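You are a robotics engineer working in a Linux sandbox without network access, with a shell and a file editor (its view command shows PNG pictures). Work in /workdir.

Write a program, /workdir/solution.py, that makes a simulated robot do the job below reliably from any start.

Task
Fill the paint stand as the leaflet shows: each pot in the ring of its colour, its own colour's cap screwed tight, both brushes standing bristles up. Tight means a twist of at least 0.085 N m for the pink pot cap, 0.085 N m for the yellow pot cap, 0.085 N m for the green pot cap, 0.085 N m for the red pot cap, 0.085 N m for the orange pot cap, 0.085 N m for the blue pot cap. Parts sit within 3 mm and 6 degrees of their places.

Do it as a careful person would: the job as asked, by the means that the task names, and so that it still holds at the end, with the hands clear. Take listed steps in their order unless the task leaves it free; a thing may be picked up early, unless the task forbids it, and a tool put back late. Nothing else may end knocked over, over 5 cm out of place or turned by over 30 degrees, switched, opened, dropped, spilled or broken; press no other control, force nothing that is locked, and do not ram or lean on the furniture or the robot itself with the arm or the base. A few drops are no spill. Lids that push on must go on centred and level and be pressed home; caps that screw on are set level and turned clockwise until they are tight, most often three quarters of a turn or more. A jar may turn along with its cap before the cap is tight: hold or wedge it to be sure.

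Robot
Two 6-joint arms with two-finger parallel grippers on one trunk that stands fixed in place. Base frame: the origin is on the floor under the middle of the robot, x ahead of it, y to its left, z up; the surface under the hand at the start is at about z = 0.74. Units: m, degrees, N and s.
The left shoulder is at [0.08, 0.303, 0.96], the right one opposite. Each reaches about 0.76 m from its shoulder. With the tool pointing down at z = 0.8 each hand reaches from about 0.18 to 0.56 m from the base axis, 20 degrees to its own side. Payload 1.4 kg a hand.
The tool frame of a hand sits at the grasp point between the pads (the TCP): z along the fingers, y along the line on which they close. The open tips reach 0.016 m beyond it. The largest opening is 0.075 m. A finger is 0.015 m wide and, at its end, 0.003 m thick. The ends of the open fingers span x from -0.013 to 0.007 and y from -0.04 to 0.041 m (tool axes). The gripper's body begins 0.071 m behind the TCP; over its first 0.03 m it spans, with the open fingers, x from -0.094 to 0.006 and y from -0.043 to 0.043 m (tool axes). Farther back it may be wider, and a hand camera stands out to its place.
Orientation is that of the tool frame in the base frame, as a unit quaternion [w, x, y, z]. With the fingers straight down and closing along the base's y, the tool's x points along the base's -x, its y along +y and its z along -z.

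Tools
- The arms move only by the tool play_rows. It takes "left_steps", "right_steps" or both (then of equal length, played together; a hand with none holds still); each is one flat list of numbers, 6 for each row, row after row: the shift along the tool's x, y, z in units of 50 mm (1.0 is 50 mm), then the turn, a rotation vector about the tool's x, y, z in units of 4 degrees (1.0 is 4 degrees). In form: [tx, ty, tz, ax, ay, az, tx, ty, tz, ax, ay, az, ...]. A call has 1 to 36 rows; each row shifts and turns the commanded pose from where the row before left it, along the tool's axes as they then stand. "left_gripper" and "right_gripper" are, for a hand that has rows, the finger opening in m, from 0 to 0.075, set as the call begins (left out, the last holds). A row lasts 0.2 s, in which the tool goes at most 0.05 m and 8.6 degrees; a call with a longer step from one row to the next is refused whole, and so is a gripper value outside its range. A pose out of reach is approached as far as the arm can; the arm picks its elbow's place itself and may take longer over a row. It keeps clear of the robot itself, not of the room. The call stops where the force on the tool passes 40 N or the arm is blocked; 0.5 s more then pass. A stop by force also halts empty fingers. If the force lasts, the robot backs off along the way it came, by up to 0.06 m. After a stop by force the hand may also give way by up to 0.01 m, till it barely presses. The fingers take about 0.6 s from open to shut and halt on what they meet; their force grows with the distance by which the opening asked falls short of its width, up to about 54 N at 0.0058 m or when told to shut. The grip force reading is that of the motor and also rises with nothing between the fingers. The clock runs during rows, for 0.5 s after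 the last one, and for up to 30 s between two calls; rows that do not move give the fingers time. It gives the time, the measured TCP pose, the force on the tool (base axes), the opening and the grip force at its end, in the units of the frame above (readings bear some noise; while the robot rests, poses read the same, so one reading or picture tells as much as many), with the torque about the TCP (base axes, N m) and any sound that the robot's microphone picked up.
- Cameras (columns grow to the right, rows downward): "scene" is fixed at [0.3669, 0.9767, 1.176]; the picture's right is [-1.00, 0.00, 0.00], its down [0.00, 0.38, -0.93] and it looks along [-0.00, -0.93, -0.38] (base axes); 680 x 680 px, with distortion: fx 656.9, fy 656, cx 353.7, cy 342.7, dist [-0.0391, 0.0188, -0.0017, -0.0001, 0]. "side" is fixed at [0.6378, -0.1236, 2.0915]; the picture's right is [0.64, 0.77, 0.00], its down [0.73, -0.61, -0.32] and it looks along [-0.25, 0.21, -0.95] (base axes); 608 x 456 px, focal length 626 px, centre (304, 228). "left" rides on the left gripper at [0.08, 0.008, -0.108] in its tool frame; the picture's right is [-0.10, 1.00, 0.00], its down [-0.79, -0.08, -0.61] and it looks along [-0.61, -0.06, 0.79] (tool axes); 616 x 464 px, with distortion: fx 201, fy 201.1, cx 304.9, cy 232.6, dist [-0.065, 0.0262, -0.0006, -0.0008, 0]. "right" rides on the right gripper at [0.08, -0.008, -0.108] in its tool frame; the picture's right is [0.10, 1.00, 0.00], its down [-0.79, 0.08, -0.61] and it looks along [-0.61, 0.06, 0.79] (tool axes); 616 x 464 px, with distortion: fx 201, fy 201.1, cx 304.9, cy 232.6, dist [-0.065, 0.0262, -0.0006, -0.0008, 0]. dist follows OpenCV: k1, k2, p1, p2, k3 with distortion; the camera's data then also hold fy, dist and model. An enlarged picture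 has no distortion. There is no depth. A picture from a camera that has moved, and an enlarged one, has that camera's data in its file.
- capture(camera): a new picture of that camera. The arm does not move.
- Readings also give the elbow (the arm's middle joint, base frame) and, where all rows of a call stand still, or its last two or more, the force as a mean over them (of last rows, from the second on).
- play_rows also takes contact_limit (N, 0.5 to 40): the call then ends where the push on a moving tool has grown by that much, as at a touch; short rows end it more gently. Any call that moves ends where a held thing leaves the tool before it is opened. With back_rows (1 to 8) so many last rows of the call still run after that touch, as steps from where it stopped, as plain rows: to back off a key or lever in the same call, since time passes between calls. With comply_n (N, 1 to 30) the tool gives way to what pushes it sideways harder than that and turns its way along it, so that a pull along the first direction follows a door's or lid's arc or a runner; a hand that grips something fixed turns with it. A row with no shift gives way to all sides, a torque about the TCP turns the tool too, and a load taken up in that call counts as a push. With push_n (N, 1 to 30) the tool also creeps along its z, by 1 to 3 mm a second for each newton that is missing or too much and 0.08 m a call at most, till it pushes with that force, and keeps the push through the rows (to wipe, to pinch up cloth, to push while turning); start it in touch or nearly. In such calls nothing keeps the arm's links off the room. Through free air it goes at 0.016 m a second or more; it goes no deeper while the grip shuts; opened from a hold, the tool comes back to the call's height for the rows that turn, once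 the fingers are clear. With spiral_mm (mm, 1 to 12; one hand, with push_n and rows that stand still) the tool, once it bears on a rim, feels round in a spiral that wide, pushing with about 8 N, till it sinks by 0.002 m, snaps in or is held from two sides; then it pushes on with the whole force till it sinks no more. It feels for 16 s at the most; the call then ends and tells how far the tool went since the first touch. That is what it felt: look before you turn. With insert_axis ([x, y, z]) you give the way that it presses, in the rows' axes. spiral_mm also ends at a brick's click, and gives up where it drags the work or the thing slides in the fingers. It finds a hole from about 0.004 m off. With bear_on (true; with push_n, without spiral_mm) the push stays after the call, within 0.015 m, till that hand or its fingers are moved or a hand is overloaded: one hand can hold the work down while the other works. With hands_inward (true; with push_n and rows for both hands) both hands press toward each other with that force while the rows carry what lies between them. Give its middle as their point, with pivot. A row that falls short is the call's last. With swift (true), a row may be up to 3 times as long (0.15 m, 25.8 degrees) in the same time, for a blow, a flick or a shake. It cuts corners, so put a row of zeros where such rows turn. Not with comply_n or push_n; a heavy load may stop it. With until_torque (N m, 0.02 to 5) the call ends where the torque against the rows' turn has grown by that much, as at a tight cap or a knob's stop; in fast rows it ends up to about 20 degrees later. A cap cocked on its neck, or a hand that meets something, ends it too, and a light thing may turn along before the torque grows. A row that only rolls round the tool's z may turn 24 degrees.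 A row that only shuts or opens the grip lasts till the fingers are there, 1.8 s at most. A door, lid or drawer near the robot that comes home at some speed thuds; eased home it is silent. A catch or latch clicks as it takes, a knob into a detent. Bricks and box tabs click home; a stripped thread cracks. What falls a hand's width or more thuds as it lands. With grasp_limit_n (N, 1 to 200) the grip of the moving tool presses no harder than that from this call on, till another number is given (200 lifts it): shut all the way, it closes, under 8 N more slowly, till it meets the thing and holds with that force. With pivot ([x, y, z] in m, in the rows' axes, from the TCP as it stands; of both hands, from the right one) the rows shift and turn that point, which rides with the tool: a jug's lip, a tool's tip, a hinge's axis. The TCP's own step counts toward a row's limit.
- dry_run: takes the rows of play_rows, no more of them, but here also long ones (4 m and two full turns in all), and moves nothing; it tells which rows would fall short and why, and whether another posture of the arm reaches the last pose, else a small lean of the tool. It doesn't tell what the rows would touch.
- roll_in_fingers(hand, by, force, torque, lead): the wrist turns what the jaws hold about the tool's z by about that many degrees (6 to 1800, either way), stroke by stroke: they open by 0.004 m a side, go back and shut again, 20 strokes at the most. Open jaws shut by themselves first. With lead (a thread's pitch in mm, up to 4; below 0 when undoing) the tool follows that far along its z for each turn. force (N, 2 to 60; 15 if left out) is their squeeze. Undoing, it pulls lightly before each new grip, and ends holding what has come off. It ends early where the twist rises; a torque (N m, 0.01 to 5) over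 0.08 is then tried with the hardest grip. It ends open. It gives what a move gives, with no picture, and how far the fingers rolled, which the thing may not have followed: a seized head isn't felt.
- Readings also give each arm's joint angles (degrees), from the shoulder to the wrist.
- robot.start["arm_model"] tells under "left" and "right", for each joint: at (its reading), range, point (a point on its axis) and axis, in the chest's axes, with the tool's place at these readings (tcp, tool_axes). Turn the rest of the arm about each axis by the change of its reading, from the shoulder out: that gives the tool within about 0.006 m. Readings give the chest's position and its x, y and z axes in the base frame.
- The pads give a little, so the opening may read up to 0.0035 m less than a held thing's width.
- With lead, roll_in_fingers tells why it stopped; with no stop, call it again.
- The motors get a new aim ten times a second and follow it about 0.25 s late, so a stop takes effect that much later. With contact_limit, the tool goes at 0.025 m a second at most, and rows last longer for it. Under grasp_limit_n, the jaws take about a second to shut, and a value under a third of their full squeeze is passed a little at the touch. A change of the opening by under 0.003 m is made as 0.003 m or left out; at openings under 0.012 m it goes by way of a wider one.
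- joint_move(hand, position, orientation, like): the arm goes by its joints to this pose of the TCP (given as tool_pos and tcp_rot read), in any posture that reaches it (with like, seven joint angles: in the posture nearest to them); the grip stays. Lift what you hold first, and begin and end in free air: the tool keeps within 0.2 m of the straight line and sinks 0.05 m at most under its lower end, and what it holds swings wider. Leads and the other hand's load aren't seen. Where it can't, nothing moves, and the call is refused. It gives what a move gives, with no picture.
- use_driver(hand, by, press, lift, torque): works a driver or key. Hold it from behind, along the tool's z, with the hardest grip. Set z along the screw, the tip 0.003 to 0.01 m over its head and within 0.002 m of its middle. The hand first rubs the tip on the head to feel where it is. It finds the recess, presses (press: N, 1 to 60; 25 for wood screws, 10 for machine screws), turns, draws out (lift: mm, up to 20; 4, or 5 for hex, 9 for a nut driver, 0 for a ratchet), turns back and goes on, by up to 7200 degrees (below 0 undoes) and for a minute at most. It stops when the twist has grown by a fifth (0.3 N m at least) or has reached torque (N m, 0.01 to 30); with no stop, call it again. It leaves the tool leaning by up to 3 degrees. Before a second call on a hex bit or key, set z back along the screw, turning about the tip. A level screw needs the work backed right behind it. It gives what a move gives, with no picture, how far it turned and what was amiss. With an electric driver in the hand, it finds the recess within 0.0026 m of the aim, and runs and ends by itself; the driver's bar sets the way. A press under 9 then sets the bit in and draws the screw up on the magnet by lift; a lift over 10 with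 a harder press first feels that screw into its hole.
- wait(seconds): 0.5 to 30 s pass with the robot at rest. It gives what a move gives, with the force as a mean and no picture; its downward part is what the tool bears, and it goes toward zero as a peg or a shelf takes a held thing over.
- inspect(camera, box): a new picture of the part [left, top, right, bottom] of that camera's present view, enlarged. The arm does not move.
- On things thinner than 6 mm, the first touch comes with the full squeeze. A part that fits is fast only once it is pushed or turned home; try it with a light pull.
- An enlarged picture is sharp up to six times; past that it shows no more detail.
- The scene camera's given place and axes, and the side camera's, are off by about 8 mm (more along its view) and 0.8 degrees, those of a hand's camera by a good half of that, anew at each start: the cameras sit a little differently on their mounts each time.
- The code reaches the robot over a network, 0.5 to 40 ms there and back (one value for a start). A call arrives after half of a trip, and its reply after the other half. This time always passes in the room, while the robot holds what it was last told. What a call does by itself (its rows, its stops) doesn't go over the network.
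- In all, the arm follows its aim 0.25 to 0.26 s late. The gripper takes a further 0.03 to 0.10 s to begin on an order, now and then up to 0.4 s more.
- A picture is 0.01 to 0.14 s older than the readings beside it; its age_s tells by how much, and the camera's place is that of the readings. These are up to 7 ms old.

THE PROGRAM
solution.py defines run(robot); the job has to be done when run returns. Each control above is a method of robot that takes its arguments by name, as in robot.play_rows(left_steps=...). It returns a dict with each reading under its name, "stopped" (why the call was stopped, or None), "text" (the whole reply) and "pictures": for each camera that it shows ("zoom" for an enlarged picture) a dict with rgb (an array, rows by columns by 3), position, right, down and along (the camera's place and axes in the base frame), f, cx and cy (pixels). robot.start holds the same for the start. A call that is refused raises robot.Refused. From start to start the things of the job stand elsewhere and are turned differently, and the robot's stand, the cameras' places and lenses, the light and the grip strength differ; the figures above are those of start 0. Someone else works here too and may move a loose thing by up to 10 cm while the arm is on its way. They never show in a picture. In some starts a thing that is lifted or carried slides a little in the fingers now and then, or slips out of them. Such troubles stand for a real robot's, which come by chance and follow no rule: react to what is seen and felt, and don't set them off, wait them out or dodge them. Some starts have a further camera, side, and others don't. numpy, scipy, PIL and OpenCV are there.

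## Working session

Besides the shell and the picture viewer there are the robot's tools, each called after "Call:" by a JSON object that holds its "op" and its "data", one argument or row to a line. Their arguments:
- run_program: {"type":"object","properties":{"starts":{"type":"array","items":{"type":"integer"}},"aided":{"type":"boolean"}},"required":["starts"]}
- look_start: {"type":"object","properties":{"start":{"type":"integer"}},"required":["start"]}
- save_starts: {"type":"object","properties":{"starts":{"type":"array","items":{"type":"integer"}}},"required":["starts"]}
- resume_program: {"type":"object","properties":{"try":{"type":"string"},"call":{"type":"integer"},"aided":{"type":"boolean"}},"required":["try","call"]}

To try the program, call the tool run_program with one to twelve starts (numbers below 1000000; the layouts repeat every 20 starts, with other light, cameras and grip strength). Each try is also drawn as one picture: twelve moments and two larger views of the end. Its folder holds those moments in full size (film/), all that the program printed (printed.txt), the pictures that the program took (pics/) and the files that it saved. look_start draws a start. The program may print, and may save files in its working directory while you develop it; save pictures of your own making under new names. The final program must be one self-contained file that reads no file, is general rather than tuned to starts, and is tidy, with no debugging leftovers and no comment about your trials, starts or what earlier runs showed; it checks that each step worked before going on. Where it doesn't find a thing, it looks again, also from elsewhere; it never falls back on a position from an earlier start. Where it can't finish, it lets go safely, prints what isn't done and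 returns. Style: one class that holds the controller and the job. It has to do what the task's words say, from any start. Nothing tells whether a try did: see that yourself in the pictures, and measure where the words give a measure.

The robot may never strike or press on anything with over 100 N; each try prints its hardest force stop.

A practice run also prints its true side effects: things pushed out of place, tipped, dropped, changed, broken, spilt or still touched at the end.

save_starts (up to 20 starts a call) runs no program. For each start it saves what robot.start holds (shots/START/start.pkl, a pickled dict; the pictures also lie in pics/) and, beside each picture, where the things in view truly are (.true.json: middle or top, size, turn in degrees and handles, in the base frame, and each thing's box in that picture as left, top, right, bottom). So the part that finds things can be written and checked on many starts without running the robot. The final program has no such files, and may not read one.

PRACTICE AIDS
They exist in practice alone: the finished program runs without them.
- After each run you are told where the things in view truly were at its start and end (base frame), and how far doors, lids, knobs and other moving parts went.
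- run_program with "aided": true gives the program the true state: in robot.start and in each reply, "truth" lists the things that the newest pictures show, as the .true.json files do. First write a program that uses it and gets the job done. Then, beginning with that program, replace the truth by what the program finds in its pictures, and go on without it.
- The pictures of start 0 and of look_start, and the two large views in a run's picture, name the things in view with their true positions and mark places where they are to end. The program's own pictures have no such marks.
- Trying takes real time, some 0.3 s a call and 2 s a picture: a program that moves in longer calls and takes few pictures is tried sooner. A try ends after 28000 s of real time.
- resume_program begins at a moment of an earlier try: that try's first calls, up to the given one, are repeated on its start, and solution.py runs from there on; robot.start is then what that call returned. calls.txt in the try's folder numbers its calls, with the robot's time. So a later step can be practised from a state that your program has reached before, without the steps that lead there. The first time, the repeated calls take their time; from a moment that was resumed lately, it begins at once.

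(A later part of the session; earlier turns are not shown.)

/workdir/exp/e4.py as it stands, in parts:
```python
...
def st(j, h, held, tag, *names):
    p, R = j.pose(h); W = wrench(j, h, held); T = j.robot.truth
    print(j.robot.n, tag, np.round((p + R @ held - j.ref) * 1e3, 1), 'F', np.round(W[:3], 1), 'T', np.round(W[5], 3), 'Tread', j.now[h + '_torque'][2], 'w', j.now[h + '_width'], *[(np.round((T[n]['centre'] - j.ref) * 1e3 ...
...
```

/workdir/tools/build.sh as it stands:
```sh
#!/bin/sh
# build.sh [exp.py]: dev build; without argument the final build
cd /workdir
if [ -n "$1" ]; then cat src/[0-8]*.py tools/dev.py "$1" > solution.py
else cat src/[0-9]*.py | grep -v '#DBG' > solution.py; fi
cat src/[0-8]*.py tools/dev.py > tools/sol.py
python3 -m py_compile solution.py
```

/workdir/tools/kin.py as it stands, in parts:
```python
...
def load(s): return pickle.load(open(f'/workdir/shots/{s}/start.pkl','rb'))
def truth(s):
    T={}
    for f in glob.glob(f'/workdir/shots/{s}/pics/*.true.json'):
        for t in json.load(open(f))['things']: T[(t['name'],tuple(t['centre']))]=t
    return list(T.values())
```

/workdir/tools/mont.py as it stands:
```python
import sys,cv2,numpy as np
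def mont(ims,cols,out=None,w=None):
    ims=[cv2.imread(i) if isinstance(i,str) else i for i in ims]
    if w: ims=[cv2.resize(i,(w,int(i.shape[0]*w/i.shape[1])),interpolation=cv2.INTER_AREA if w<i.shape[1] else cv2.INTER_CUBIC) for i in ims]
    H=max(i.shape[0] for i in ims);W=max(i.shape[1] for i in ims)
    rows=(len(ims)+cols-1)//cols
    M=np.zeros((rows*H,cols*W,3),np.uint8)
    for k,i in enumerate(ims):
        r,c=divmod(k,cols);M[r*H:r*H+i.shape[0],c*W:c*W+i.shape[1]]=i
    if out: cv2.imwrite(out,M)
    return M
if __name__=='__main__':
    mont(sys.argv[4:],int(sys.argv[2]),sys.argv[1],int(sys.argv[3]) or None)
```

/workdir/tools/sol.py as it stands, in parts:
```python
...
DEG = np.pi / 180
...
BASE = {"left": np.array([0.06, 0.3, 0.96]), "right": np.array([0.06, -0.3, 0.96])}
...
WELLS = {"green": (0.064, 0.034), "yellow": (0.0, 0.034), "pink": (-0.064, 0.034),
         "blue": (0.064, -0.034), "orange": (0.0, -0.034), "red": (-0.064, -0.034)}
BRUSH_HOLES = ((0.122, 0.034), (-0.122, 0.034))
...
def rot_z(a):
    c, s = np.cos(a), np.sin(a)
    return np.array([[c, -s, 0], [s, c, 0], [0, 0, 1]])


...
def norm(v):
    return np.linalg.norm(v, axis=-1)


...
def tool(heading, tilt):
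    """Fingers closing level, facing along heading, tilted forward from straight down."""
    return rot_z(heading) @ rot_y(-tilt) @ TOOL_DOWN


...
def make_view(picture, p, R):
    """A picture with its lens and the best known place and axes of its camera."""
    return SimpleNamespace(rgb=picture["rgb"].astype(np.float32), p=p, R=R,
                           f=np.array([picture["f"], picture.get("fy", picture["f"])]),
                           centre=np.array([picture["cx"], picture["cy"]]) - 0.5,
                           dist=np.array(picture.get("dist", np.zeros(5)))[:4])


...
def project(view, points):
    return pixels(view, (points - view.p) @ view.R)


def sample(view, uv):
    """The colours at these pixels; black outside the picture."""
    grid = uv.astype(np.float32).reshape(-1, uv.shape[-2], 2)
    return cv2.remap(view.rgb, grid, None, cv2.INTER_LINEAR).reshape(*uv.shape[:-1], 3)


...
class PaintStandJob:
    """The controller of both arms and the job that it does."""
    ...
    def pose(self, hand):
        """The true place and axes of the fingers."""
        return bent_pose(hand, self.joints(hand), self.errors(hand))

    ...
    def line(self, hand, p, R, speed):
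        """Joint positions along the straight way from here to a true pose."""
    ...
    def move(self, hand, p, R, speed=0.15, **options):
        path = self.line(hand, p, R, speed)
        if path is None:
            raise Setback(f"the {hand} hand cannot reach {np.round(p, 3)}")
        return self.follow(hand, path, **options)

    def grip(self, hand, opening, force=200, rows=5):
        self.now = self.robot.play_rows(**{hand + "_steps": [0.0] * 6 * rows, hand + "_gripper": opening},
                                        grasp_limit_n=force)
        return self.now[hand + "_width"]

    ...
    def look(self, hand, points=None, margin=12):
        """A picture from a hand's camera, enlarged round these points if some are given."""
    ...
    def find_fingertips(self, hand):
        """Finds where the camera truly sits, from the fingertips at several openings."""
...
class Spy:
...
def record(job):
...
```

```bash
cd /workdir && cat exp/e1.py exp/e2.py exp/e3.py exp/e4a.py; cat tools/kin.py tools/vw.py; ls runs/005_start0/views runs/006_start0/views runs/015_start0/views; cat shots/0/pics/000_scene.true.json | head -c 3500
```

```text
def calib(j, hand):
    c = j.stand()[0]; b = bearing(hand, c)
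    for dh, tilt, z in ((0, 15, .90), (45, 25, .87), (-45, 25, .87), (0, 35, .86), (20, 5, .88)):
        R = tool(b + dh * DEG, tilt * DEG); p = c * [1, 1, 0] + [0, 0, z] - .03 * np.r_[np.cos(b), np.sin(b), 0]
        while j.joints_for(hand, p, R, 15 * DEG) is None: p = p - .01 * np.r_[np.cos(b), np.sin(b), 0]
        j.move(hand, p, R, rest=2); j.look_at_stand(hand, True)
def park(j, hand):
    j.move(hand, np.array([.3, 1.3 * BASE[hand][1], .96]), tool(0, 0))
def run(robot):
    j = PaintStandJob(Spy(robot)); record(j); T = j.robot.truth
    for h in HANDS: park(j, h); j.find_fingertips(h)
    st = T['paint stand']; print(spot_stand(j.look('left')), spot_stand(j.look('right')))
    j.state[36:] = [*st['centre'][:2], st['yaw'] * DEG]; j.doubt[36:, 36:] = np.diag([.0005, .0005, .005]) ** 2
    for h in HANDS: calib(j, h); park(j, h)
    keep(j, 'cal')
    h = 'left'
    for col, tilt in (('green', 0), ('yellow', 30), ('blue', 0)):
        n = col + ' paint pot'; c = np.array(T[n]['centre']); R = tool(-20 * DEG if tilt else 0, tilt * DEG); top = c + [0, 0, .018]
        j.tag = n
        j.move(h, top + [0, 0, .08], R); j.grip(h, .055); j.look(h, [top, c], 30)
        j.move(h, top + [0, 0, .03], R, .05); j.look(h, [top, c], 30)
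        j.move(h, top + [0, 0, .002], R, .05); j.look(h, [top, c], 30); show(j, h, n)
        j.grip(h, 0, 25, 8); show(j, h, n)
        j.move(h, top + [0, 0, .06], R, .05); p = j.pose(h)[0]; j.look(h, [p, p - [0, 0, .036]], 30); show(j, h, n)
        if col == 'green':
            print(j.robot.inspect(camera='scene', box=[280, 290, 420, 430])['text'])
        w = j.on_stand(WELLS[col]); R = tool(-25 * DEG, tilt * DEG)
        j.move(h, w + [0, 0, .07], R); j.look_at_stand(h); j.move(h, j.on_stand(WELLS[col], .045), R, .05); j.look_at_stand(h); show(j, h, n)
        for k in range(3):
            w = j.on_stand(WELLS[col]); d = (w - T[n]['centre']) * [1, 1, 0]; print('well', w, d * 1e3)
            tgt = j.pose(h)[0] + d
            if norm(d) < .0008: break
            j.move(h, tgt + [0, 0, .012], R, .05); j.move(h, tgt, R, .03); p = j.pose(h)[0]; j.look(h, [p, p - [0, 0, .05]], 30); show(j, h, n)
        for k in range(9):
            j.move(h, tgt - [0, 0, .003 * (k + 1)], R, .02, rest=2); show(j, h, n)
        j.grip(h, .05); show(j, h, n); p = j.pose(h)[0]; j.look(h, [p, p - [0, 0, .03]], 30)
        j.move(h, tgt + [0, 0, .06], R, .05); j.look_at_stand(h); show(j, h, n)
    park(j, h); keep(j, 'pots')
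    h = 'right'; n = 'green pot cap'; c = np.array(T[n]['centre']); R = tool(30 * DEG, 0); j.tag = n
    j.move(h, c + [0, 0, .09], R); j.grip(h, .05); j.look(h, [c], 40); j.move(h, c + [0, 0, .04], R, .05); j.look(h, [c], 40)
    j.move(h, c + [0, 0, .012], R, .03); j.look(h, [c], 40); show(j, h, n); j.grip(h, 0, 25, 8); show(j, h, n)
    j.move(h, c + [0, 0, .09], R, .05); j.look(h, [j.pose(h)[0] - [0, 0, .01]], 40); show(j, h, n)
    keep(j, 'cap')
PAD = np.array([-.001, 0, .011])
def lagtau(j, h):
    q = j.joints(h); r = j.now
    return (j.aimed_joints(h) - q) / DEG, jacobian(h, q).T @ np.r_[r.get(h + '_mean force', r[h + '_contact_force']), r[h + '_torque']]
def zoom(j, cam, P, size):
    c = j.scene[cam]; X = np.array(P) - c['position']; u = c['f'] * np.array([X @ c['right'], X @ c['down']]) / (X @ c['along']) + [c['cx'], c['cy']]
    return j.robot.inspect(camera=cam, box=[int(v) for v in (*(u - size), *(u + size))])
def run(robot):
    j = restore(robot, '/workdir/ck/s0_pots.pkl'); record(j); T = j.robot.truth
    j.scene = pickle.load(open('/workdir/shots/0/start.pkl', 'rb'))['pictures']
    h = 'right'; n = 'green pot cap'; pot = 'green paint pot'; c = np.array(T[n]['centre']); tilt = 28 * DEG; R = tool(30 * DEG, tilt); j.tag = n
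    zoom(j, 'scene', j.pose('left')[0] + [0.02, 0, .02], 70)
    g = c + [0, 0, .004] - R @ PAD
    j.move(h, g + [0, 0, .08], R); j.grip(h, .05); j.look(h, [c], 40); j.move(h, g + [0, 0, .03], R, .05); j.look(h, [c], 40)
    j.move(h, g, R, .03); j.look(h, [c], 40); show(j, h, n); j.grip(h, 0, 30, 8); show(j, h, n)
    j.move(h, g + [0, 0, .1], R, .05); j.look(h, [j.pose(h)[0] - [0, 0, .01]], 40); show(j, h, n)
    p, R = j.pose(h); held = R.T @ (T[n]['centre'] - p); print('held', held)
    w = j.on_stand(WELLS['green']); b = bearing(h, w); R = tool(b + 35 * DEG, tilt)
    j.move(h, w + [0, 0, .08] - R @ held, R); j.look_at_stand(h)
    tgt = w + [0, 0, .034] - R @ held
    for k in range(5):
        j.move(h, tgt + [0, 0, .012], R, .05); j.move(h, tgt, R, .03); p = j.pose(h)[0]; j.look(h, [p, p - [0, 0, .04]], 30); show(j, h, n, pot)
        d = (np.array(T[pot]['centre']) - T[n]['centre']) * [1, 1, 0]
        if norm(d) < .0005: break
        tgt = tgt + d * .8
    keep(j, 'over')
    for k in range(7):
        j.move(h, tgt - [0, 0, .003 * (k + 1)], R, .02, rest=2); show(j, h, n, pot); print('   ', *lagtau(j, h))
    zoom(j, 'scene', w + [0, 0, .02], 57); j.look(h, [p, p - [0, 0, .04]], 30)
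    c = tgt - [0, 0, .021] + R @ held; c[2] += .006
    for s in range(7):
        for k in range(1, 3):
            R = tool(b + (35 - 35 * k) * DEG, tilt)
            j.follow(h, [j.joints_for(h, c - Rk @ held, Rk) for Rk in [tool(b + (70 - 35 * k - 5 * i) * DEG, tilt) for i in range(1, 8)]], rest=2)
            show(j, h, n, pot)
        z = T[n]['centre'][2]; c2 = c * [1, 1, 0] + [0, 0, z]
        j.move(h, c2 - R @ held, R, .02); j.grip(h, .045); show(j, h, n, pot); j.look(h, [p, p - [0, 0, .04]], 30)
        j.follow(h, [j.joints_for(h, c2 - Rk @ held, Rk) for Rk in [tool(b + (-35 + 7 * i) * DEG, tilt) for i in range(1, 11)]], rest=1)
        j.grip(h, 0, 30, 8); c = c2 - [0, 0, .005]
    zoom(j, 'scene', w + [0, 0, .02], 57)
    pickle.dump(j.robot.log, open('log.pkl', 'wb'))
def run(robot):
    j = PaintStandJob(Spy(robot)); rng = np.random.default_rng(0); h = 'right'; out = []
    R0 = tool(30 * DEG, 25 * DEG); p0 = np.array([.53, -.04, .80])
    j.move(h, p0 + UP * .08, R0); j.grip(h, 0, 30); j.move(h, p0, R0)
    for z in np.arange(.775, .70, -.004):
        j.move(h, p0 * [1, 1, 0] + UP * z, R0, .03, rest=2); show(j, h)
        if j.pose(h)[0][2] > z + .008: break
    qc = j.joints(h)
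    for d in [(0,1,1,.5,0), (0,2,2,1,0), (0,3,3,1,0), (0,3,3,2,0), (0,3,3,3,0), (0,4,3,3,0), (0,5,3,3,0), (0,5,4,3,0), (0,5,5,3,0), (0,5,5,1,0), (1,5,5,2,0), (1,5,5,2,2), (-1,5,5,2,-2), (0,6,5,3,0), (0,7,5,4,0), (0,4,3,2,0), (0,2,2,1,0), (0,1,1,.5,0)]:
        t = qc + np.r_[d, 0] * DEG; a = j.aimed_joints(h)
        ok = j.play(h, [a + (t - a) * s for s in (.33, .66, 1, 1, 1, 1)]); r = j.now; q = j.joints(h)
        W = np.r_[r.get(h + '_mean force', r[h + '_contact_force']), r[h + '_torque']]
        print(np.round((t - q) / DEG, 2), np.round(-jacobian(h, q).T @ W, 2), np.round(rot_z(q[0]).T @ W[:3], 1), np.round(rot_z(q[0]).T @ W[3:], 2), np.round(rot_z(q[0]).T @ (forward(h, q)[0] - forward(h, qc)[0]) * 1e3, 1))
        if not ok: break
    print(j.now['text'])
    j.move(h, p0, R0)
def run(robot):
    j = restore(robot, '/workdir/runs/017_start0/ck_mid.pkl'); record(j); T = j.robot.truth
    h = 'right'; n = 'green pot cap'; pot = 'green paint pot'; tilt = 28 * DEG; held = j.held
    b = bearing(h, j.ref); U = np.r_[np.cos(b), np.sin(b), 0]; V = np.cross(UP, U)
    c = np.array([.3, 1, -5.])
    for f, fl, lean in ((0, 0 * U, 0), (25, 0 * U, 0), (25, -8 * U, 0), (25, 8 * U, 0), (25, 14 * U, 0), (10, 5 * U, 6), (20, 12 * U, 6)):
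        RR = lambda a: rot(V * lean * DEG) @ tool(b + a * DEG, tilt)
        at = lambda d, a: j.joints_for(h, j.ref + np.array(d) * MM + U * lean * .4 * MM - RR(a) @ held, RR(a))
        if f: j.grip(h, 0, 200, 6)
        F = fl - f * UP
        ramp(j, h, [pressed(h, at(c, 30), held, F)], 5); st(j, h, held, f'=== press {f} {fl @ U:.0f} {lean}', n, pot); res = []
        for a in range(20, -30, -10):
            if not ramp(j, h, [pressed(h, at(c, a + 5), held, F), pressed(h, at(c, a), held, F)], 1, 3): return
            res.append([(T[n]['yaw'] - T[pot]['yaw'] + 180) % 360 - 180, T[pot]['tilt'], wrench(j, h, held)[5], j.now[h + '_torque'][2], T[pot]['centre'][2]])
        print(np.array(res).T[:4], j.now[h + '_mean force'], res[-1][4], T['paint stand']['centre'])
        lean = 0
        ramp(j, h, [pressed(h, at(c, -20), held, -5 * UP), at(c, -20)], 5); j.grip(h, .045); st(j, h, held, '  open', n, pot, 'paint stand')
        ramp(j, h, [at(c, -20 + 5 * i) for i in range(1, 11)], 1)
    ramp(j, h, [at(c + [0, 0, 50], 35)], 3); j.look_at_stand(h)
import numpy as np, pickle, json, glob
from scipy.spatial.transform import Rotation as Rot
J=[0,1,3,4,5,6]
def rv(v): return Rot.from_rotvec(v).as_matrix()
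class Arm:
    def __init__(s,start,side):
        m=start['arm_model'][side]
        s.q0=np.radians(m['at'])[J]; s.lim=np.radians(m['range'])[J]
        C=np.array(start['chest axes']).T; c=np.array(start['chest position'])
        s.pt=np.array(m['point'])[J]@C.T+c; s.ax=np.array(m['axis'])[J]@C.T
        s.ax/=np.linalg.norm(s.ax,axis=1)[:,None]
        s.p0=C@m['tcp']+c; s.R0=Rot.from_matrix(C@np.array(m['tool_axes']).T).as_matrix()
    def fk(s,q,jac=False):
        R=np.eye(3);t=np.zeros(3);A=[];P=[]
        for i in range(6):
            A.append(R@s.ax[i]);P.append(R@s.pt[i]+t)
            r=rv(s.ax[i]*(q[i]-s.q0[i])); t=R@(s.pt[i]-r@s.pt[i])+t; R=R@r
        p=R@s.p0+t
        if jac:
            A=np.array(A);P=np.array(P)
            return p,R@s.R0,np.vstack([np.cross(A,p-P).T,A.T]),P
        return p,R@s.R0
    def ik(s,p,R,q=None,n=60):
        q=s.q0.copy() if q is None else q.copy()
        for _ in range(n):
            pp,RR,Jm,_=s.fk(q,True)
            e=np.r_[p-pp,0.2*Rot.from_matrix(R@RR.T).as_rotvec()]
            if np.linalg.norm(e)<1e-5: break
            Jm[3:]*=0.2
            d=Jm.T@np.linalg.solve(Jm@Jm.T+1e-5*np.eye(6),e)
            d*=min(1,0.4/np.abs(d).max())
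            q=np.clip(q+d,s.lim[:,0],s.lim[:,1])
        return q,np.linalg.norm(e)
def load(s): return pickle.load(open(f'/workdir/shots/{s}/start.pkl','rb'))
def truth(s):
    T={}
    for f in glob.glob(f'/workdir/shots/{s}/pics/*.true.json'):
        for t in json.load(open(f))['things']: T[(t['name'],tuple(t['centre']))]=t
    return list(T.values())
import sys,pickle,glob,cv2
sys.path.insert(0,'/workdir/tools')
from mont import mont
# vw.py RUN cols width n n n...
run=sys.argv[1];ims=[]
for n in sys.argv[4:]:
    d=pickle.load(open(f'/workdir/runs/{run}/views/{int(n):04d}.pkl','rb'));im=d['view']['rgb'][...,::-1].copy()
    cv2.putText(im,n,(5,30),0,1,(255,255,255),2);ims.append(im)
mont(ims,int(sys.argv[2]),'/workdir/v/a.png',int(sys.argv[3]) or None)
runs/005_start0/views:
0003.pkl
0005.pkl
0007.pkl
0009.pkl
0012.pkl
0014.pkl
0016.pkl
0018.pkl
0019.pkl
0020.pkl
0022.pkl
0024.pkl
0026.pkl
0028.pkl
0030.pkl
0033.pkl
0035.pkl
0037.pkl
0039.pkl
0041.pkl
0045.pkl
0047.pkl
0049.pkl
0052.pkl
0055.pkl
0057.pkl
0060.pkl
0063.pkl
0066.pkl
0077.pkl
0079.pkl
0082.pkl
0084.pkl
0086.pkl
0089.pkl
0091.pkl
0093.pkl
0096.pkl
0099.pkl
0102.pkl
0113.pkl
0115.pkl
0118.pkl
0120.pkl
0122.pkl
0125.pkl
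0127.pkl
0129.pkl
0132.pkl
0135.pkl
0146.pkl
0148.pkl
0152.pkl
0154.pkl
0156.pkl
0159.pkl

runs/006_start0/views:
0153.pkl
0155.pkl
0157.pkl
0160.pkl
0162.pkl
0165.pkl
0168.pkl
0171.pkl
0174.pkl
0183.pkl
0188.pkl
0195.pkl
0202.pkl
0209.pkl
0216.pkl
0223.pkl
0230.pkl

runs/015_start0/views:
0153.pkl
0156.pkl
0159.pkl
0161.pkl
{"time_s": 0.0, "things": [{"name": "paint stand", "centre": [0.387, 0.136, 0.757], "size": [0.29, 0.15, 0.034], "yaw": 97.0, "tilt": 0, "foot_top_z": [0.74, 0.774], "box": [284, 349, 409, 467]}, {"name": "pink paint pot", "centre": [0.472, 0.471, 0.763], "size": [0.032, 0.032, 0.036], "yaw": -38.0, "tilt": 0, "foot_top_z": [0.745, 0.781], "box": [223, 526, 258, 576]}, {"name": "yellow paint pot", "centre": [0.312, 0.465, 0.763], "size": [0.032, 0.032, 0.036], "yaw": -138.0, "tilt": 0, "foot_top_z": [0.745, 0.781], "box": [390, 522, 423, 572]}, {"name": "green paint pot", "centre": [0.373, 0.372, 0.763], "size": [0.032, 0.032, 0.036], "yaw": 10.0, "tilt": 0, "foot_top_z": [0.745, 0.781], "box": [331, 471, 360, 513]}, {"name": "red paint pot", "centre": [0.476, 0.381, 0.763], "size": [0.032, 0.032, 0.036], "yaw": -13.0, "tilt": 0, "foot_top_z": [0.745, 0.781], "box": [236, 475, 266, 518]}, {"name": "orange paint pot", "centre": [0.316, 0.375, 0.763], "size": [0.032, 0.032, 0.036], "yaw": -113.0, "tilt": 0, "foot_top_z": [0.745, 0.781], "box": [383, 472, 412, 515]}, {"name": "blue paint pot", "centre": [0.413, 0.476, 0.763], "size": [0.032, 0.032, 0.036], "yaw": -74.0, "tilt": 0, "foot_top_z": [0.745, 0.781], "box": [285, 530, 319, 580]}, {"name": "chubby brush", "centre": [0.356, -0.199, 0.762], "size": [0.014, 0.014, 0.136], "yaw": -92.0, "tilt": 90, "foot_top_z": [0.754, 0.77], "box": [323, 315, 395, 323]}, {"name": "chubby brush", "centre": [0.355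, -0.245, 0.762], "size": [0.014, 0.014, 0.136], "yaw": -92.0, "tilt": 90, "foot_top_z": [0.754, 0.77], "box": [325, 308, 394, 315]}, {"name": "pink pot cap", "centre": [0.294, -0.148, 0.751], "size": [0.032, 0.032, 0.012], "yaw": -132.0, "tilt": 0, "foot_top_z": [0.745, 0.757], "box": [384, 328, 401, 340]}, {"name": "yellow pot cap", "centre": [0.446, -0.153, 0.751], "size": [0.032, 0.032, 0.012], "yaw": -52.0, "tilt": 0, "foot_top_z": [0.745, 0.757], "box": [302, 327, 319, 339]}, {"name": "green pot cap", "centre": [0.356, -0.096, 0.751], "size": [0.032, 0.032, 0.012], "yaw": -112.0, "tilt": 0, "foot_top_z": [0.745, 0.757], "box": [350, 338, 368, 350]}, {"name": "red pot cap", "centre": [0.28, -0.094, 0.751], "size": [0.032, 0.032, 0.012], "yaw": -152.0, "tilt": 0, "foot_top_z": [0.745, 0.757], "box": [393, 339, 412, 351]}, {"name": "orange pot cap", "centre": [0.37, -0.15, 0.751], "size": [0.032, 0.032, 0.012], "yaw": -92.0, "tilt": 0, "foot_top_z": [0.745, 0.757], "box": [343, 328, 360, 339]}, {"name": "blue pot cap", "centre": [0.432, -0.098, 0.751], "size": [0.032, 0.032, 0.012], "yaw": -72.0, "tilt": 0, "foot_top_z": [0.745, 0.757], "box": [307, 338, 325, 350]}, {"name": "cap tray", "centre": [0.361, -0.164, 0.75], "size": [0.22, 0.27, 0.02], "yaw": -92.0, "tilt": 0, "foot_top_z": [0.74, 0.76], "box": [276, 309, 433, 359]}]}
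```

View /workdir/start0/pics/000_scene.png

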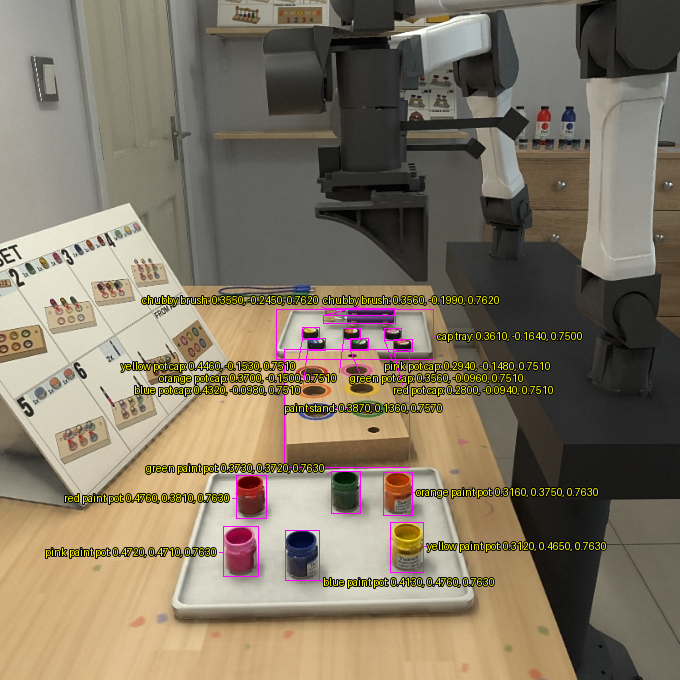

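View /workdir/shots/0/pics/000_side.png

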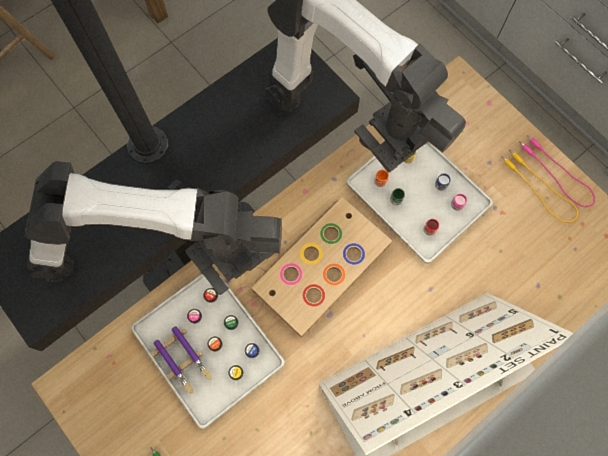

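```bash
cd /workdir && cat > tools/lay.py <<'E'
import sys; sys.path.insert(0,'/workdir/tools')
from sol import *
from kin import load, truth
def layout(s):
    T={}; b=[]
    for t in truth(s):
        if 'brush' in t['name']: b.append(t)
        else: T[t['name']]=t
    T['brushes']=b
    return T
if __name__=='__main__':
  for s in range(20):
    T=layout(s); st=T['paint stand']; c=np.array(st['centre']); R=rot_z(st['yaw']*DEG)
    d=lambda h,p: norm((np.array(p)-BASE[h])[:2])
    W={k:c+R@np.r_[v,0] for k,v in WELLS.items()}; H=[c+R@np.r_[v,0] for v in BRUSH_HOLES]
    f=lambda xs:' '.join('%2.0f'%(100*x) for x in xs)
    print(s,'yaw',int(st['yaw']),'| wL',f(d('left',w) for w in W.values()),'| wR',f(d('right',w) for w in W.values()),'| hL',f(d('left',w) for w in H),'hR',f(d('right',w) for w in H),
      '| pot',f([max(d('left',T[k+' paint pot']['centre']) for k in WELLS if k+' paint pot' in T)]),'cap',f([max(d('right',T[k+' pot cap']['centre']) for k in WELLS if k+' pot cap' in T)]),'br',f(d('right',b['centre']) for b in T['brushes']), [k for k in T if 'pot' not in k and k not in('paint stand','brushes','cap tray')], len(T))
E
python3 tools/lay.py; python3 tools/mont.py v/a.png 5 1500 $(for i in $(seq 0 19); do ls shots/$i/pics/000_side.png 2>/dev/null || ls shots/$i/pics/000_scene.png; done)
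```

```text
0 yaw 97 | wL 30 34 38 37 39 43 | wR 57 52 48 62 57 53 | hL 28 42 hR 62 44 | pot 45 cap 42 br 31 30 [] 15
1 yaw -169 | wL 52 57 62 47 52 58 | wR 52 58 64 55 60 66 | hL 48 66 hR 47 69 | pot 55 cap 56 br 47 47 [] 15
2 yaw 13 | wL 60 56 52 65 61 57 | wR 61 55 49 60 53 47 | hL 65 48 hR 67 44 | pot 55 cap 56 br 47 48 [] 15
3 yaw 27 | wL 41 38 36 47 44 42 | wR 54 48 42 52 46 40 | hL 45 34 hR 60 37 | pot 42 cap 41 br 31 31 [] 15
4 yaw 127 | wL 41 47 53 45 50 56 | wR 54 53 53 61 60 60 | hL 36 59 hR 56 54 | pot 52 cap 52 br 42 42 [] 15
5 yaw 160 | wL 59 65 71 57 63 70 | wR 48 53 58 53 58 62 | hL 54 77 hR 44 63 | pot 56 cap 54 br 46 47 [] 15
6 yaw 12 | wL 49 44 39 53 48 43 | wR 64 59 54 61 55 50 | hL 54 34 hR 69 50 | pot 45 cap 45 br 36 35 [] 15
7 yaw -21 | wL 56 50 44 58 52 46 | wR 54 51 48 49 45 42 | hL 62 38 hR 58 46 | pot 46 cap 47 br 38 39 [] 15
8 yaw 167 | wL 34 39 45 30 36 43 | wR 43 45 49 49 51 54 | hL 29 50 hR 41 52 | pot 35 cap 36 br 27 26 [] 15
9 yaw -24 | wL 64 58 51 64 58 52 | wR 68 64 61 63 59 55 | hL 70 46 hR 72 59 | pot 56 cap 56 br 47 47 [] 15
10 yaw 20 | wL 66 62 58 71 68 64 | wR 63 56 50 62 56 50 | hL 70 56 hR 68 44 | pot 58 cap 54 br 47 48 [] 15
11 yaw 161 | wL 46 52 58 44 50 56 | wR 46 50 54 52 55 59 | hL 40 63 hR 44 58 | pot 50 cap 51 br 43 43 [] 15
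12 yaw 17 | wL 42 38 34 47 43 40 | wR 56 51 46 53 48 42 | hL 46 31 hR 62 42 | pot 41 cap 41 br 31 31 [] 15
13 yaw -78 | wL 67 63 59 62 58 53 | wR 60 62 64 54 55 58 | hL 71 55 hR 59 66 | pot 52 cap 50 br 41 41 [] 15
14 yaw 97 | wL 46 51 55 51 55 60 | wR 51 48 45 57 54 51 | hL 43 60 hR 54 43 | pot 40 cap 39 br 31 32 [] 15
15 yaw -78 | wL 55 50 47 50 45 41 | wR 57 60 64 51 54 58 | hL 59 44 hR 56 67 | pot 47 cap 46 br 37 36 [] 15
16 yaw -149 | wL 44 44 46 37 38 39 | wR 32 39 45 35 41 47 | hL 44 48 hR 27 51 | pot 36 cap 35 br 27 29 [] 15
17 yaw -92 | wL 56 54 52 50 48 46 | wR 61 65 70 56 60 65 | hL 59 51 hR 58 74 | pot 55 cap 54 br 44 43 ['green plug'] 15
18 yaw -99 | wL 65 62 59 60 56 53 | wR 50 53 57 44 47 52 | hL 68 57 hR 47 60 | pot 53 cap 50 br 42 44 [] 15
19 yaw -16 | wL 45 39 33 46 39 33 | wR 67 64 62 61 58 56 | hL 51 27 hR 69 61 | pot 49 cap 49 br 39 38 [] 15
```

View /workdir/v/a.png

```text
read_image /workdir/v/a.png failed: ret.returncode=1, ret.stderr=b'convert: the picture is 7500x4500 pixels; each side may be at most 4096\n'
```

```bash
cd /workdir && cat tools/mont.py; python3 tools/mont.py v/a.png 5 320 $(for i in $(seq 0 19); do ls shots/$i/pics/000_side.png 2>/dev/null || ls shots/$i/pics/000_scene.png; done)
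```

```text
import sys,cv2,numpy as np
def mont(ims,cols,out=None,w=None):
    ims=[cv2.imread(i) if isinstance(i,str) else i for i in ims]
    if w: ims=[cv2.resize(i,(w,int(i.shape[0]*w/i.shape[1])),interpolation=cv2.INTER_AREA if w<i.shape[1] else cv2.INTER_CUBIC) for i in ims]
    H=max(i.shape[0] for i in ims);W=max(i.shape[1] for i in ims)
    rows=(len(ims)+cols-1)//cols
    M=np.zeros((rows*H,cols*W,3),np.uint8)
    for k,i in enumerate(ims):
        r,c=divmod(k,cols);M[r*H:r*H+i.shape[0],c*W:c*W+i.shape[1]]=i
    if out: cv2.imwrite(out,M)
    return M
if __name__=='__main__':
    mont(sys.argv[4:],int(sys.argv[2]),sys.argv[1],int(sys.argv[3]) or None)
```

View /workdir/v/a.png

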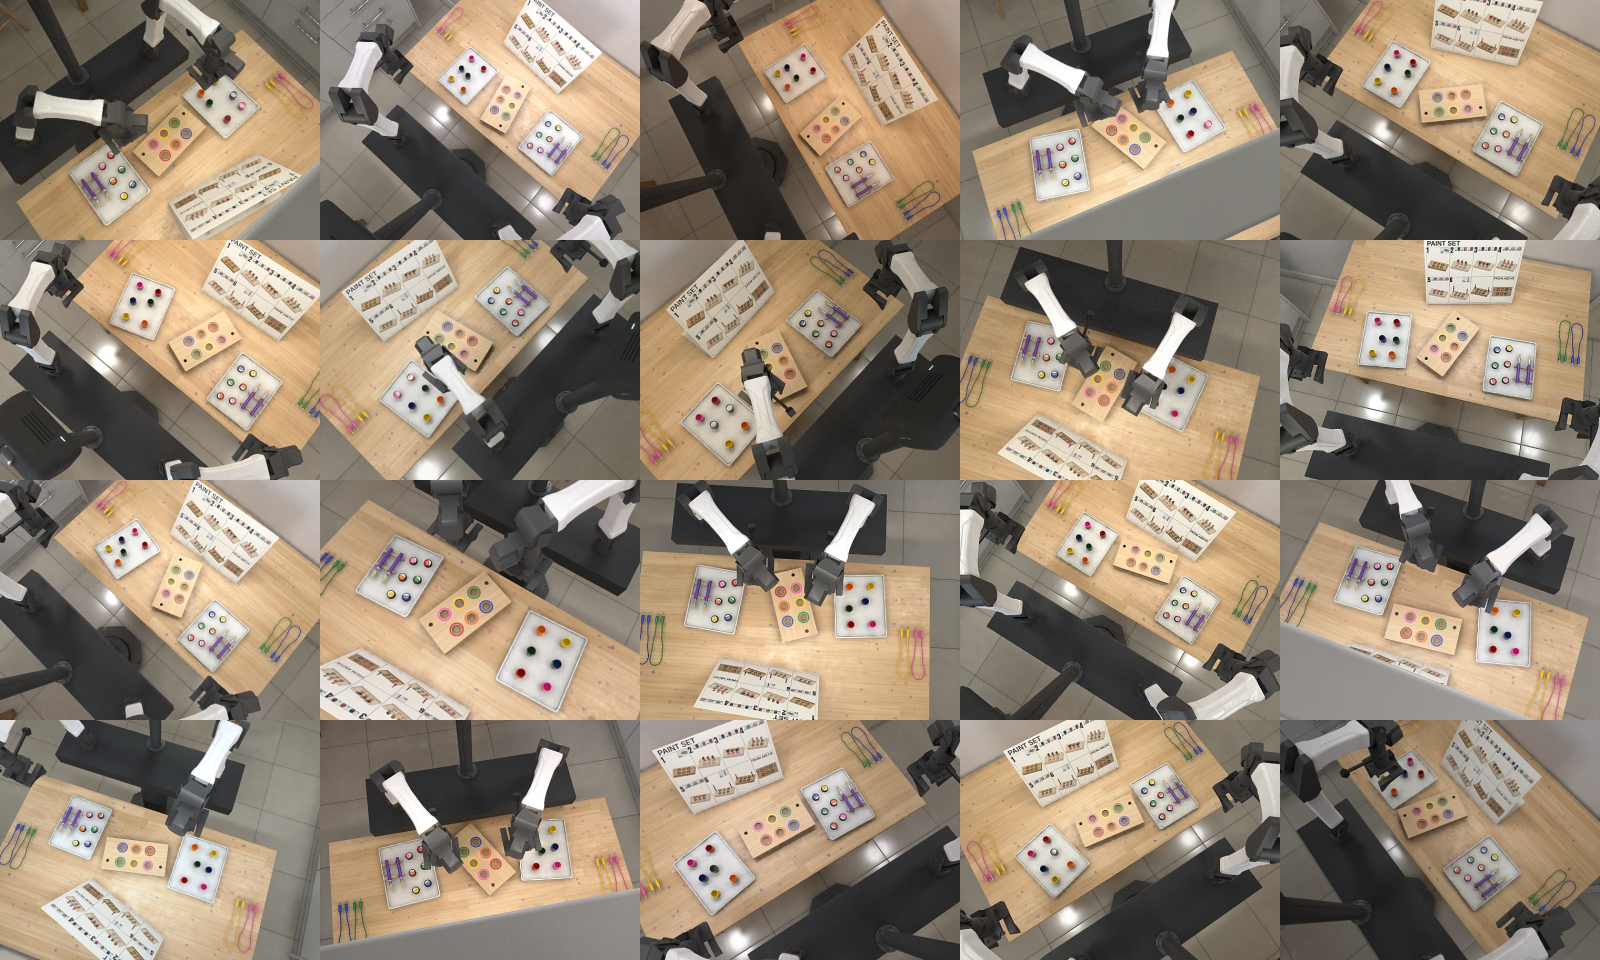

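```bash
cd /workdir && cat > exp/e5.py <<'E'
def zoomat(j, cam, P, half):
    c = j.robot.start['pictures'][cam]; X = np.array(P) - c['position']; d = X @ c['along']; u = c['f'] * np.array([X @ c['right'], X @ c['down']]) / d + [c['cx'], c['cy']]
    size = half * c['f'] / d
    return j.robot.inspect(camera=cam, box=[int(v) for v in (*(u - size), *(u + size))])['pictures']['zoom']
def run(robot):
    j = PaintStandJob(Spy(robot)); record(j); T = j.robot.truth
    for k, (hd, t) in enumerate(((0, 0), (90, 0))):
        j.move('left', np.array([.37, .55, .86]), tool(hd * DEG, t * DEG), rest=4); p, R = j.pose('left')
        z = zoomat(j, 'scene', p + [0, 0, .12], .19)
        pickle.dump((z, p, R), open(f'g{k}.pkl', 'wb'))
    h = 'right'; j.find_fingertips(h); j.grip(h, .075)
    b = np.array(T['brush0']['centre'])
    for k, (dz, t, dx) in enumerate(((.08, 0, 0), (.05, -30, 0.03), (.03, -30, 0.0))):
        j.move(h, b + [dx, 0, dz], tool(0, t * DEG), rest=3); j.look(h, [b + [.07, .02, 0], b - [.07, .02, 0]])
    j.move(h, b + [0, 0, .1], tool(0, 0)); j.move(h, b + [0, 0, .05], tool(80 * DEG, 0), rest=3); j.look(h, [b + [.07, .02, 0], b - [.07, .02, 0]])
    j.move(h, b + [0, 0, .15], tool(0, 0)); 
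    s = T['paint stand']; w = np.array(s['centre']) + rot_z(s['yaw'] * DEG) @ [-.122, .034, .017]
    j.move(h, w + [0.03, 0.03, .06], tool(50 * DEG, -10 * DEG), rest=3); j.look(h, [w], 20)
    j.move(h, w + [0.03, 0.03, .04], tool(50 * DEG, 10 * DEG), rest=3); j.look(h, [w], 20)
E
tools/build.sh exp/e5.py
```

```text
(no output)
```

Call:
{"op": "run_program", "data": {
  "starts": [0],
  "aided": true
}}

```text
start 0: the program crashed; ended at 18 s after 15 calls; force stops 0; side effects: none; picture: runs/025_start0/film.png
truly, at the start (base frame, m): paint stand middle [0.387, 0.136, 0.757], turned 97.0 degrees; pink paint pot middle [0.472, 0.471, 0.763], turned -38.0 degrees; yellow paint pot middle [0.312, 0.465, 0.763], turned -138.0 degrees; green paint pot middle [0.373, 0.372, 0.763], turned 10.0 degrees; red paint pot middle [0.476, 0.381, 0.763], turned -13.0 degrees; orange paint pot middle [0.316, 0.375, 0.763], turned -113.0 degrees; blue paint pot middle [0.413, 0.476, 0.763], turned -74.0 degrees; chubby brush middle [0.356, -0.199, 0.762], turned -92.0 degrees; chubby brush middle [0.355, -0.245, 0.762], turned -92.0 degrees; pink pot cap middle [0.294, -0.148, 0.751], turned -132.0 degrees; yellow pot cap middle [0.446, -0.153, 0.751], turned -52.0 degrees; green pot cap middle [0.356, -0.096, 0.751], turned -112.0 degrees; red pot cap middle [0.28, -0.094, 0.751], turned -152.0 degrees; orange pot cap middle [0.37, -0.15, 0.751], turned -92.0 degrees; blue pot cap middle [0.432, -0.098, 0.751], turned -72.0 degrees; cap tray middle [0.361, -0.164, 0.75], turned -92.0 degrees
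truly, at the end (base frame, m): paint stand middle [0.387, 0.136, 0.757], turned 97.0 degrees; pink paint pot middle [0.472, 0.471, 0.763], turned -38.0 degrees; yellow paint pot middle [0.312, 0.465, 0.763], turned -138.0 degrees; green paint pot middle [0.373, 0.372, 0.763], turned 10.0 degrees; red paint pot middle [0.476, 0.381, 0.763], turned -13.0 degrees; orange paint pot middle [0.316, 0.375, 0.763], turned -113.0 degrees; blue paint pot middle [0.413, 0.476, 0.763], turned -74.0 degrees; chubby brush middle [0.356, -0.199, 0.762], turned -92.0 degrees; chubby brush middle [0.355, -0.245, 0.762], turned -92.0 degrees; pink pot cap middle [0.294, -0.148, 0.751], turned -132.0 degrees; yellow pot cap middle [0.446, -0.153, 0.751], turned -52.0 degrees; green pot cap middle [0.356, -0.096, 0.751], turned -112.0 degrees; red pot cap middle [0.28, -0.094, 0.751], turned -152.0 degrees; orange pot cap middle [0.37, -0.15, 0.751], turned -92.0 degrees; blue pot cap middle [0.432, -0.098, 0.751], turned -72.0 degrees; cap tray middle [0.361, -0.164, 0.75], turned -92.0 degrees
TIPS right [ 3.0271  4.5901 -5.3931] [-0.06  0.    0.    0.1   0.02 -0.6   0.03  0.09  0.01 -0.28  0.08  0.18 -0.09 -0.22]
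Traceback (most recent call last):
  File "solution.py", line 612, in run
    j.move(h, b + [dx, 0, dz], tool(0, t * DEG), rest=3); j.look(h, [b + [.07, .02, 0], b - [.07, .02, 0]])
    ~~~~~~^^^^^^^^^^^^^^^^^^^^^^^^^^^^^^^^^^^^^^^^^^^^^^
  File "solution.py", line 472, in move
    raise Setback(f"the {hand} hand cannot reach {np.round(p, 3)}")
<run_path>.Setback: the right hand cannot reach [ 0.386 -0.199  0.812]
```

```bash
cd /workdir && sed -i 's/((.08, 0, 0), (.05, -30, 0.03), (.03, -30, 0.0))/((.08, 0, 0), (.05, -20, 0.02), (.03, -20, 0.0))/; s/tool(50 \* DEG, -10 \* DEG)/tool(50 * DEG, 0)/' exp/e5.py && tools/build.sh exp/e5.py && cat > /tmp/g.py <<'E'
import sys; sys.path.insert(0,'/workdir/tools')
from sol import *
from mont import mont
ims=[]
for k,ax in ((0,0),(1,1)):
    z,p,R=pickle.load(open(f'/workdir/runs/025_start0/g{k}.pkl','rb'))
    v=make_view(z,np.array(z['position']),np.c_[z['right'],z['down'],z['along']])
    # rectify on the tool plane
    a,b=np.meshgrid(np.arange(-170,171)*.001 *(1 if ax==0 else 1),np.arange(-300,60)*.001)
    a=cv2.resize(a,None,fx=2,fy=2);b=cv2.resize(b,None,fx=2,fy=2)
    P=p+a[...,None]*R[:,ax]+b[...,None]*R[:,2]
    im=sample(v,project(v,P)); im=(255*(im/255)**.6).astype('u1')[...,::-1].copy()
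    for x in range(-150,151,50):
        cv2.line(im,(2*(x+170),0),(2*(x+170),720),(0,255,255),1); cv2.putText(im,str(x),(2*(x+170)+2,715),0,.4,(0,0,255))
    for y in range(-300,60,50):
        cv2.line(im,(0,2*(y+300)),(690,2*(y+300)),(0,255,255),1); cv2.putText(im,str(y),(2,2*(y+300)+12),0,.4,(0,0,255))
    ims.append(im)
mont(ims,2,'/workdir/v/a.png')
E
python3 /tmp/g.py
```

```text
(no output)
```

View /workdir/v/a.png

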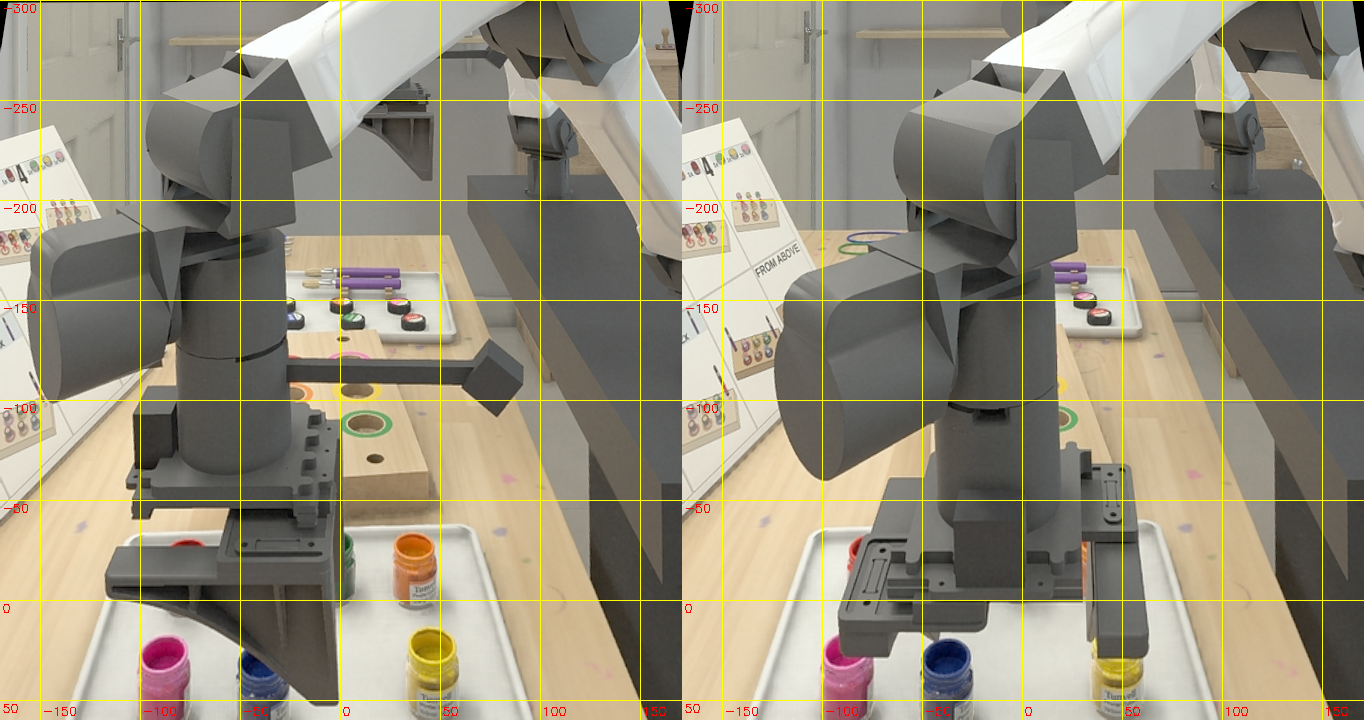

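Call:
{"op": "run_program", "data": {
  "starts": [0],
  "aided": true
}}

```text
start 0: the program crashed; ended at 31 s after 23 calls; force stops 0; side effects: none; picture: runs/026_start0/film.png
truly, at the start (base frame, m): paint stand middle [0.387, 0.136, 0.757], turned 97.0 degrees; pink paint pot middle [0.472, 0.471, 0.763], turned -38.0 degrees; yellow paint pot middle [0.312, 0.465, 0.763], turned -138.0 degrees; green paint pot middle [0.373, 0.372, 0.763], turned 10.0 degrees; red paint pot middle [0.476, 0.381, 0.763], turned -13.0 degrees; orange paint pot middle [0.316, 0.375, 0.763], turned -113.0 degrees; blue paint pot middle [0.413, 0.476, 0.763], turned -74.0 degrees; chubby brush middle [0.356, -0.199, 0.762], turned -92.0 degrees; chubby brush middle [0.355, -0.245, 0.762], turned -92.0 degrees; pink pot cap middle [0.294, -0.148, 0.751], turned -132.0 degrees; yellow pot cap middle [0.446, -0.153, 0.751], turned -52.0 degrees; green pot cap middle [0.356, -0.096, 0.751], turned -112.0 degrees; red pot cap middle [0.28, -0.094, 0.751], turned -152.0 degrees; orange pot cap middle [0.37, -0.15, 0.751], turned -92.0 degrees; blue pot cap middle [0.432, -0.098, 0.751], turned -72.0 degrees; cap tray middle [0.361, -0.164, 0.75], turned -92.0 degrees
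truly, at the end (base frame, m): paint stand middle [0.387, 0.136, 0.757], turned 97.0 degrees; pink paint pot middle [0.472, 0.471, 0.763], turned -38.0 degrees; yellow paint pot middle [0.312, 0.465, 0.763], turned -138.0 degrees; green paint pot middle [0.373, 0.372, 0.763], turned 10.0 degrees; red paint pot middle [0.476, 0.381, 0.763], turned -13.0 degrees; orange paint pot middle [0.316, 0.375, 0.763], turned -113.0 degrees; blue paint pot middle [0.413, 0.476, 0.763], turned -74.0 degrees; chubby brush middle [0.356, -0.199, 0.762], turned -92.0 degrees; chubby brush middle [0.355, -0.245, 0.762], turned -92.0 degrees; pink pot cap middle [0.294, -0.148, 0.751], turned -132.0 degrees; yellow pot cap middle [0.446, -0.153, 0.751], turned -52.0 degrees; green pot cap middle [0.356, -0.096, 0.751], turned -112.0 degrees; red pot cap middle [0.28, -0.094, 0.751], turned -152.0 degrees; orange pot cap middle [0.37, -0.15, 0.751], turned -92.0 degrees; blue pot cap middle [0.432, -0.098, 0.751], turned -72.0 degrees; pot tray middle [0.394, 0.423, 0.747], turned -88.0 degrees
TIPS right [ 3.0271  4.5901 -5.3931] [-0.06  0.    0.    0.1   0.02 -0.6   0.03  0.09  0.01 -0.28  0.08  0.18 -0.09 -0.22]
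Traceback (most recent call last):
  File "solution.py", line 616, in run
    j.move(h, w + [0.03, 0.03, .06], tool(50 * DEG, 0), rest=3); j.look(h, [w], 20)
    ~~~~~~^^^^^^^^^^^^^^^^^^^^^^^^^^^^^^^^^^^^^^^^^^^^^^^^^^^^^
  File "solution.py", line 472, in move
    raise Setback(f"the {hand} hand cannot reach {np.round(p, 3)}")
<run_path>.Setback: the right hand cannot reach [0.398 0.041 0.834]
```

```bash
cd /workdir && ls runs/026_start0/views; python3 tools/vw.py 026_start0 2 616 15 17 19 22
```

```text
0006.pkl
0008.pkl
0010.pkl
0012.pkl
0015.pkl
0017.pkl
0019.pkl
0022.pkl
```

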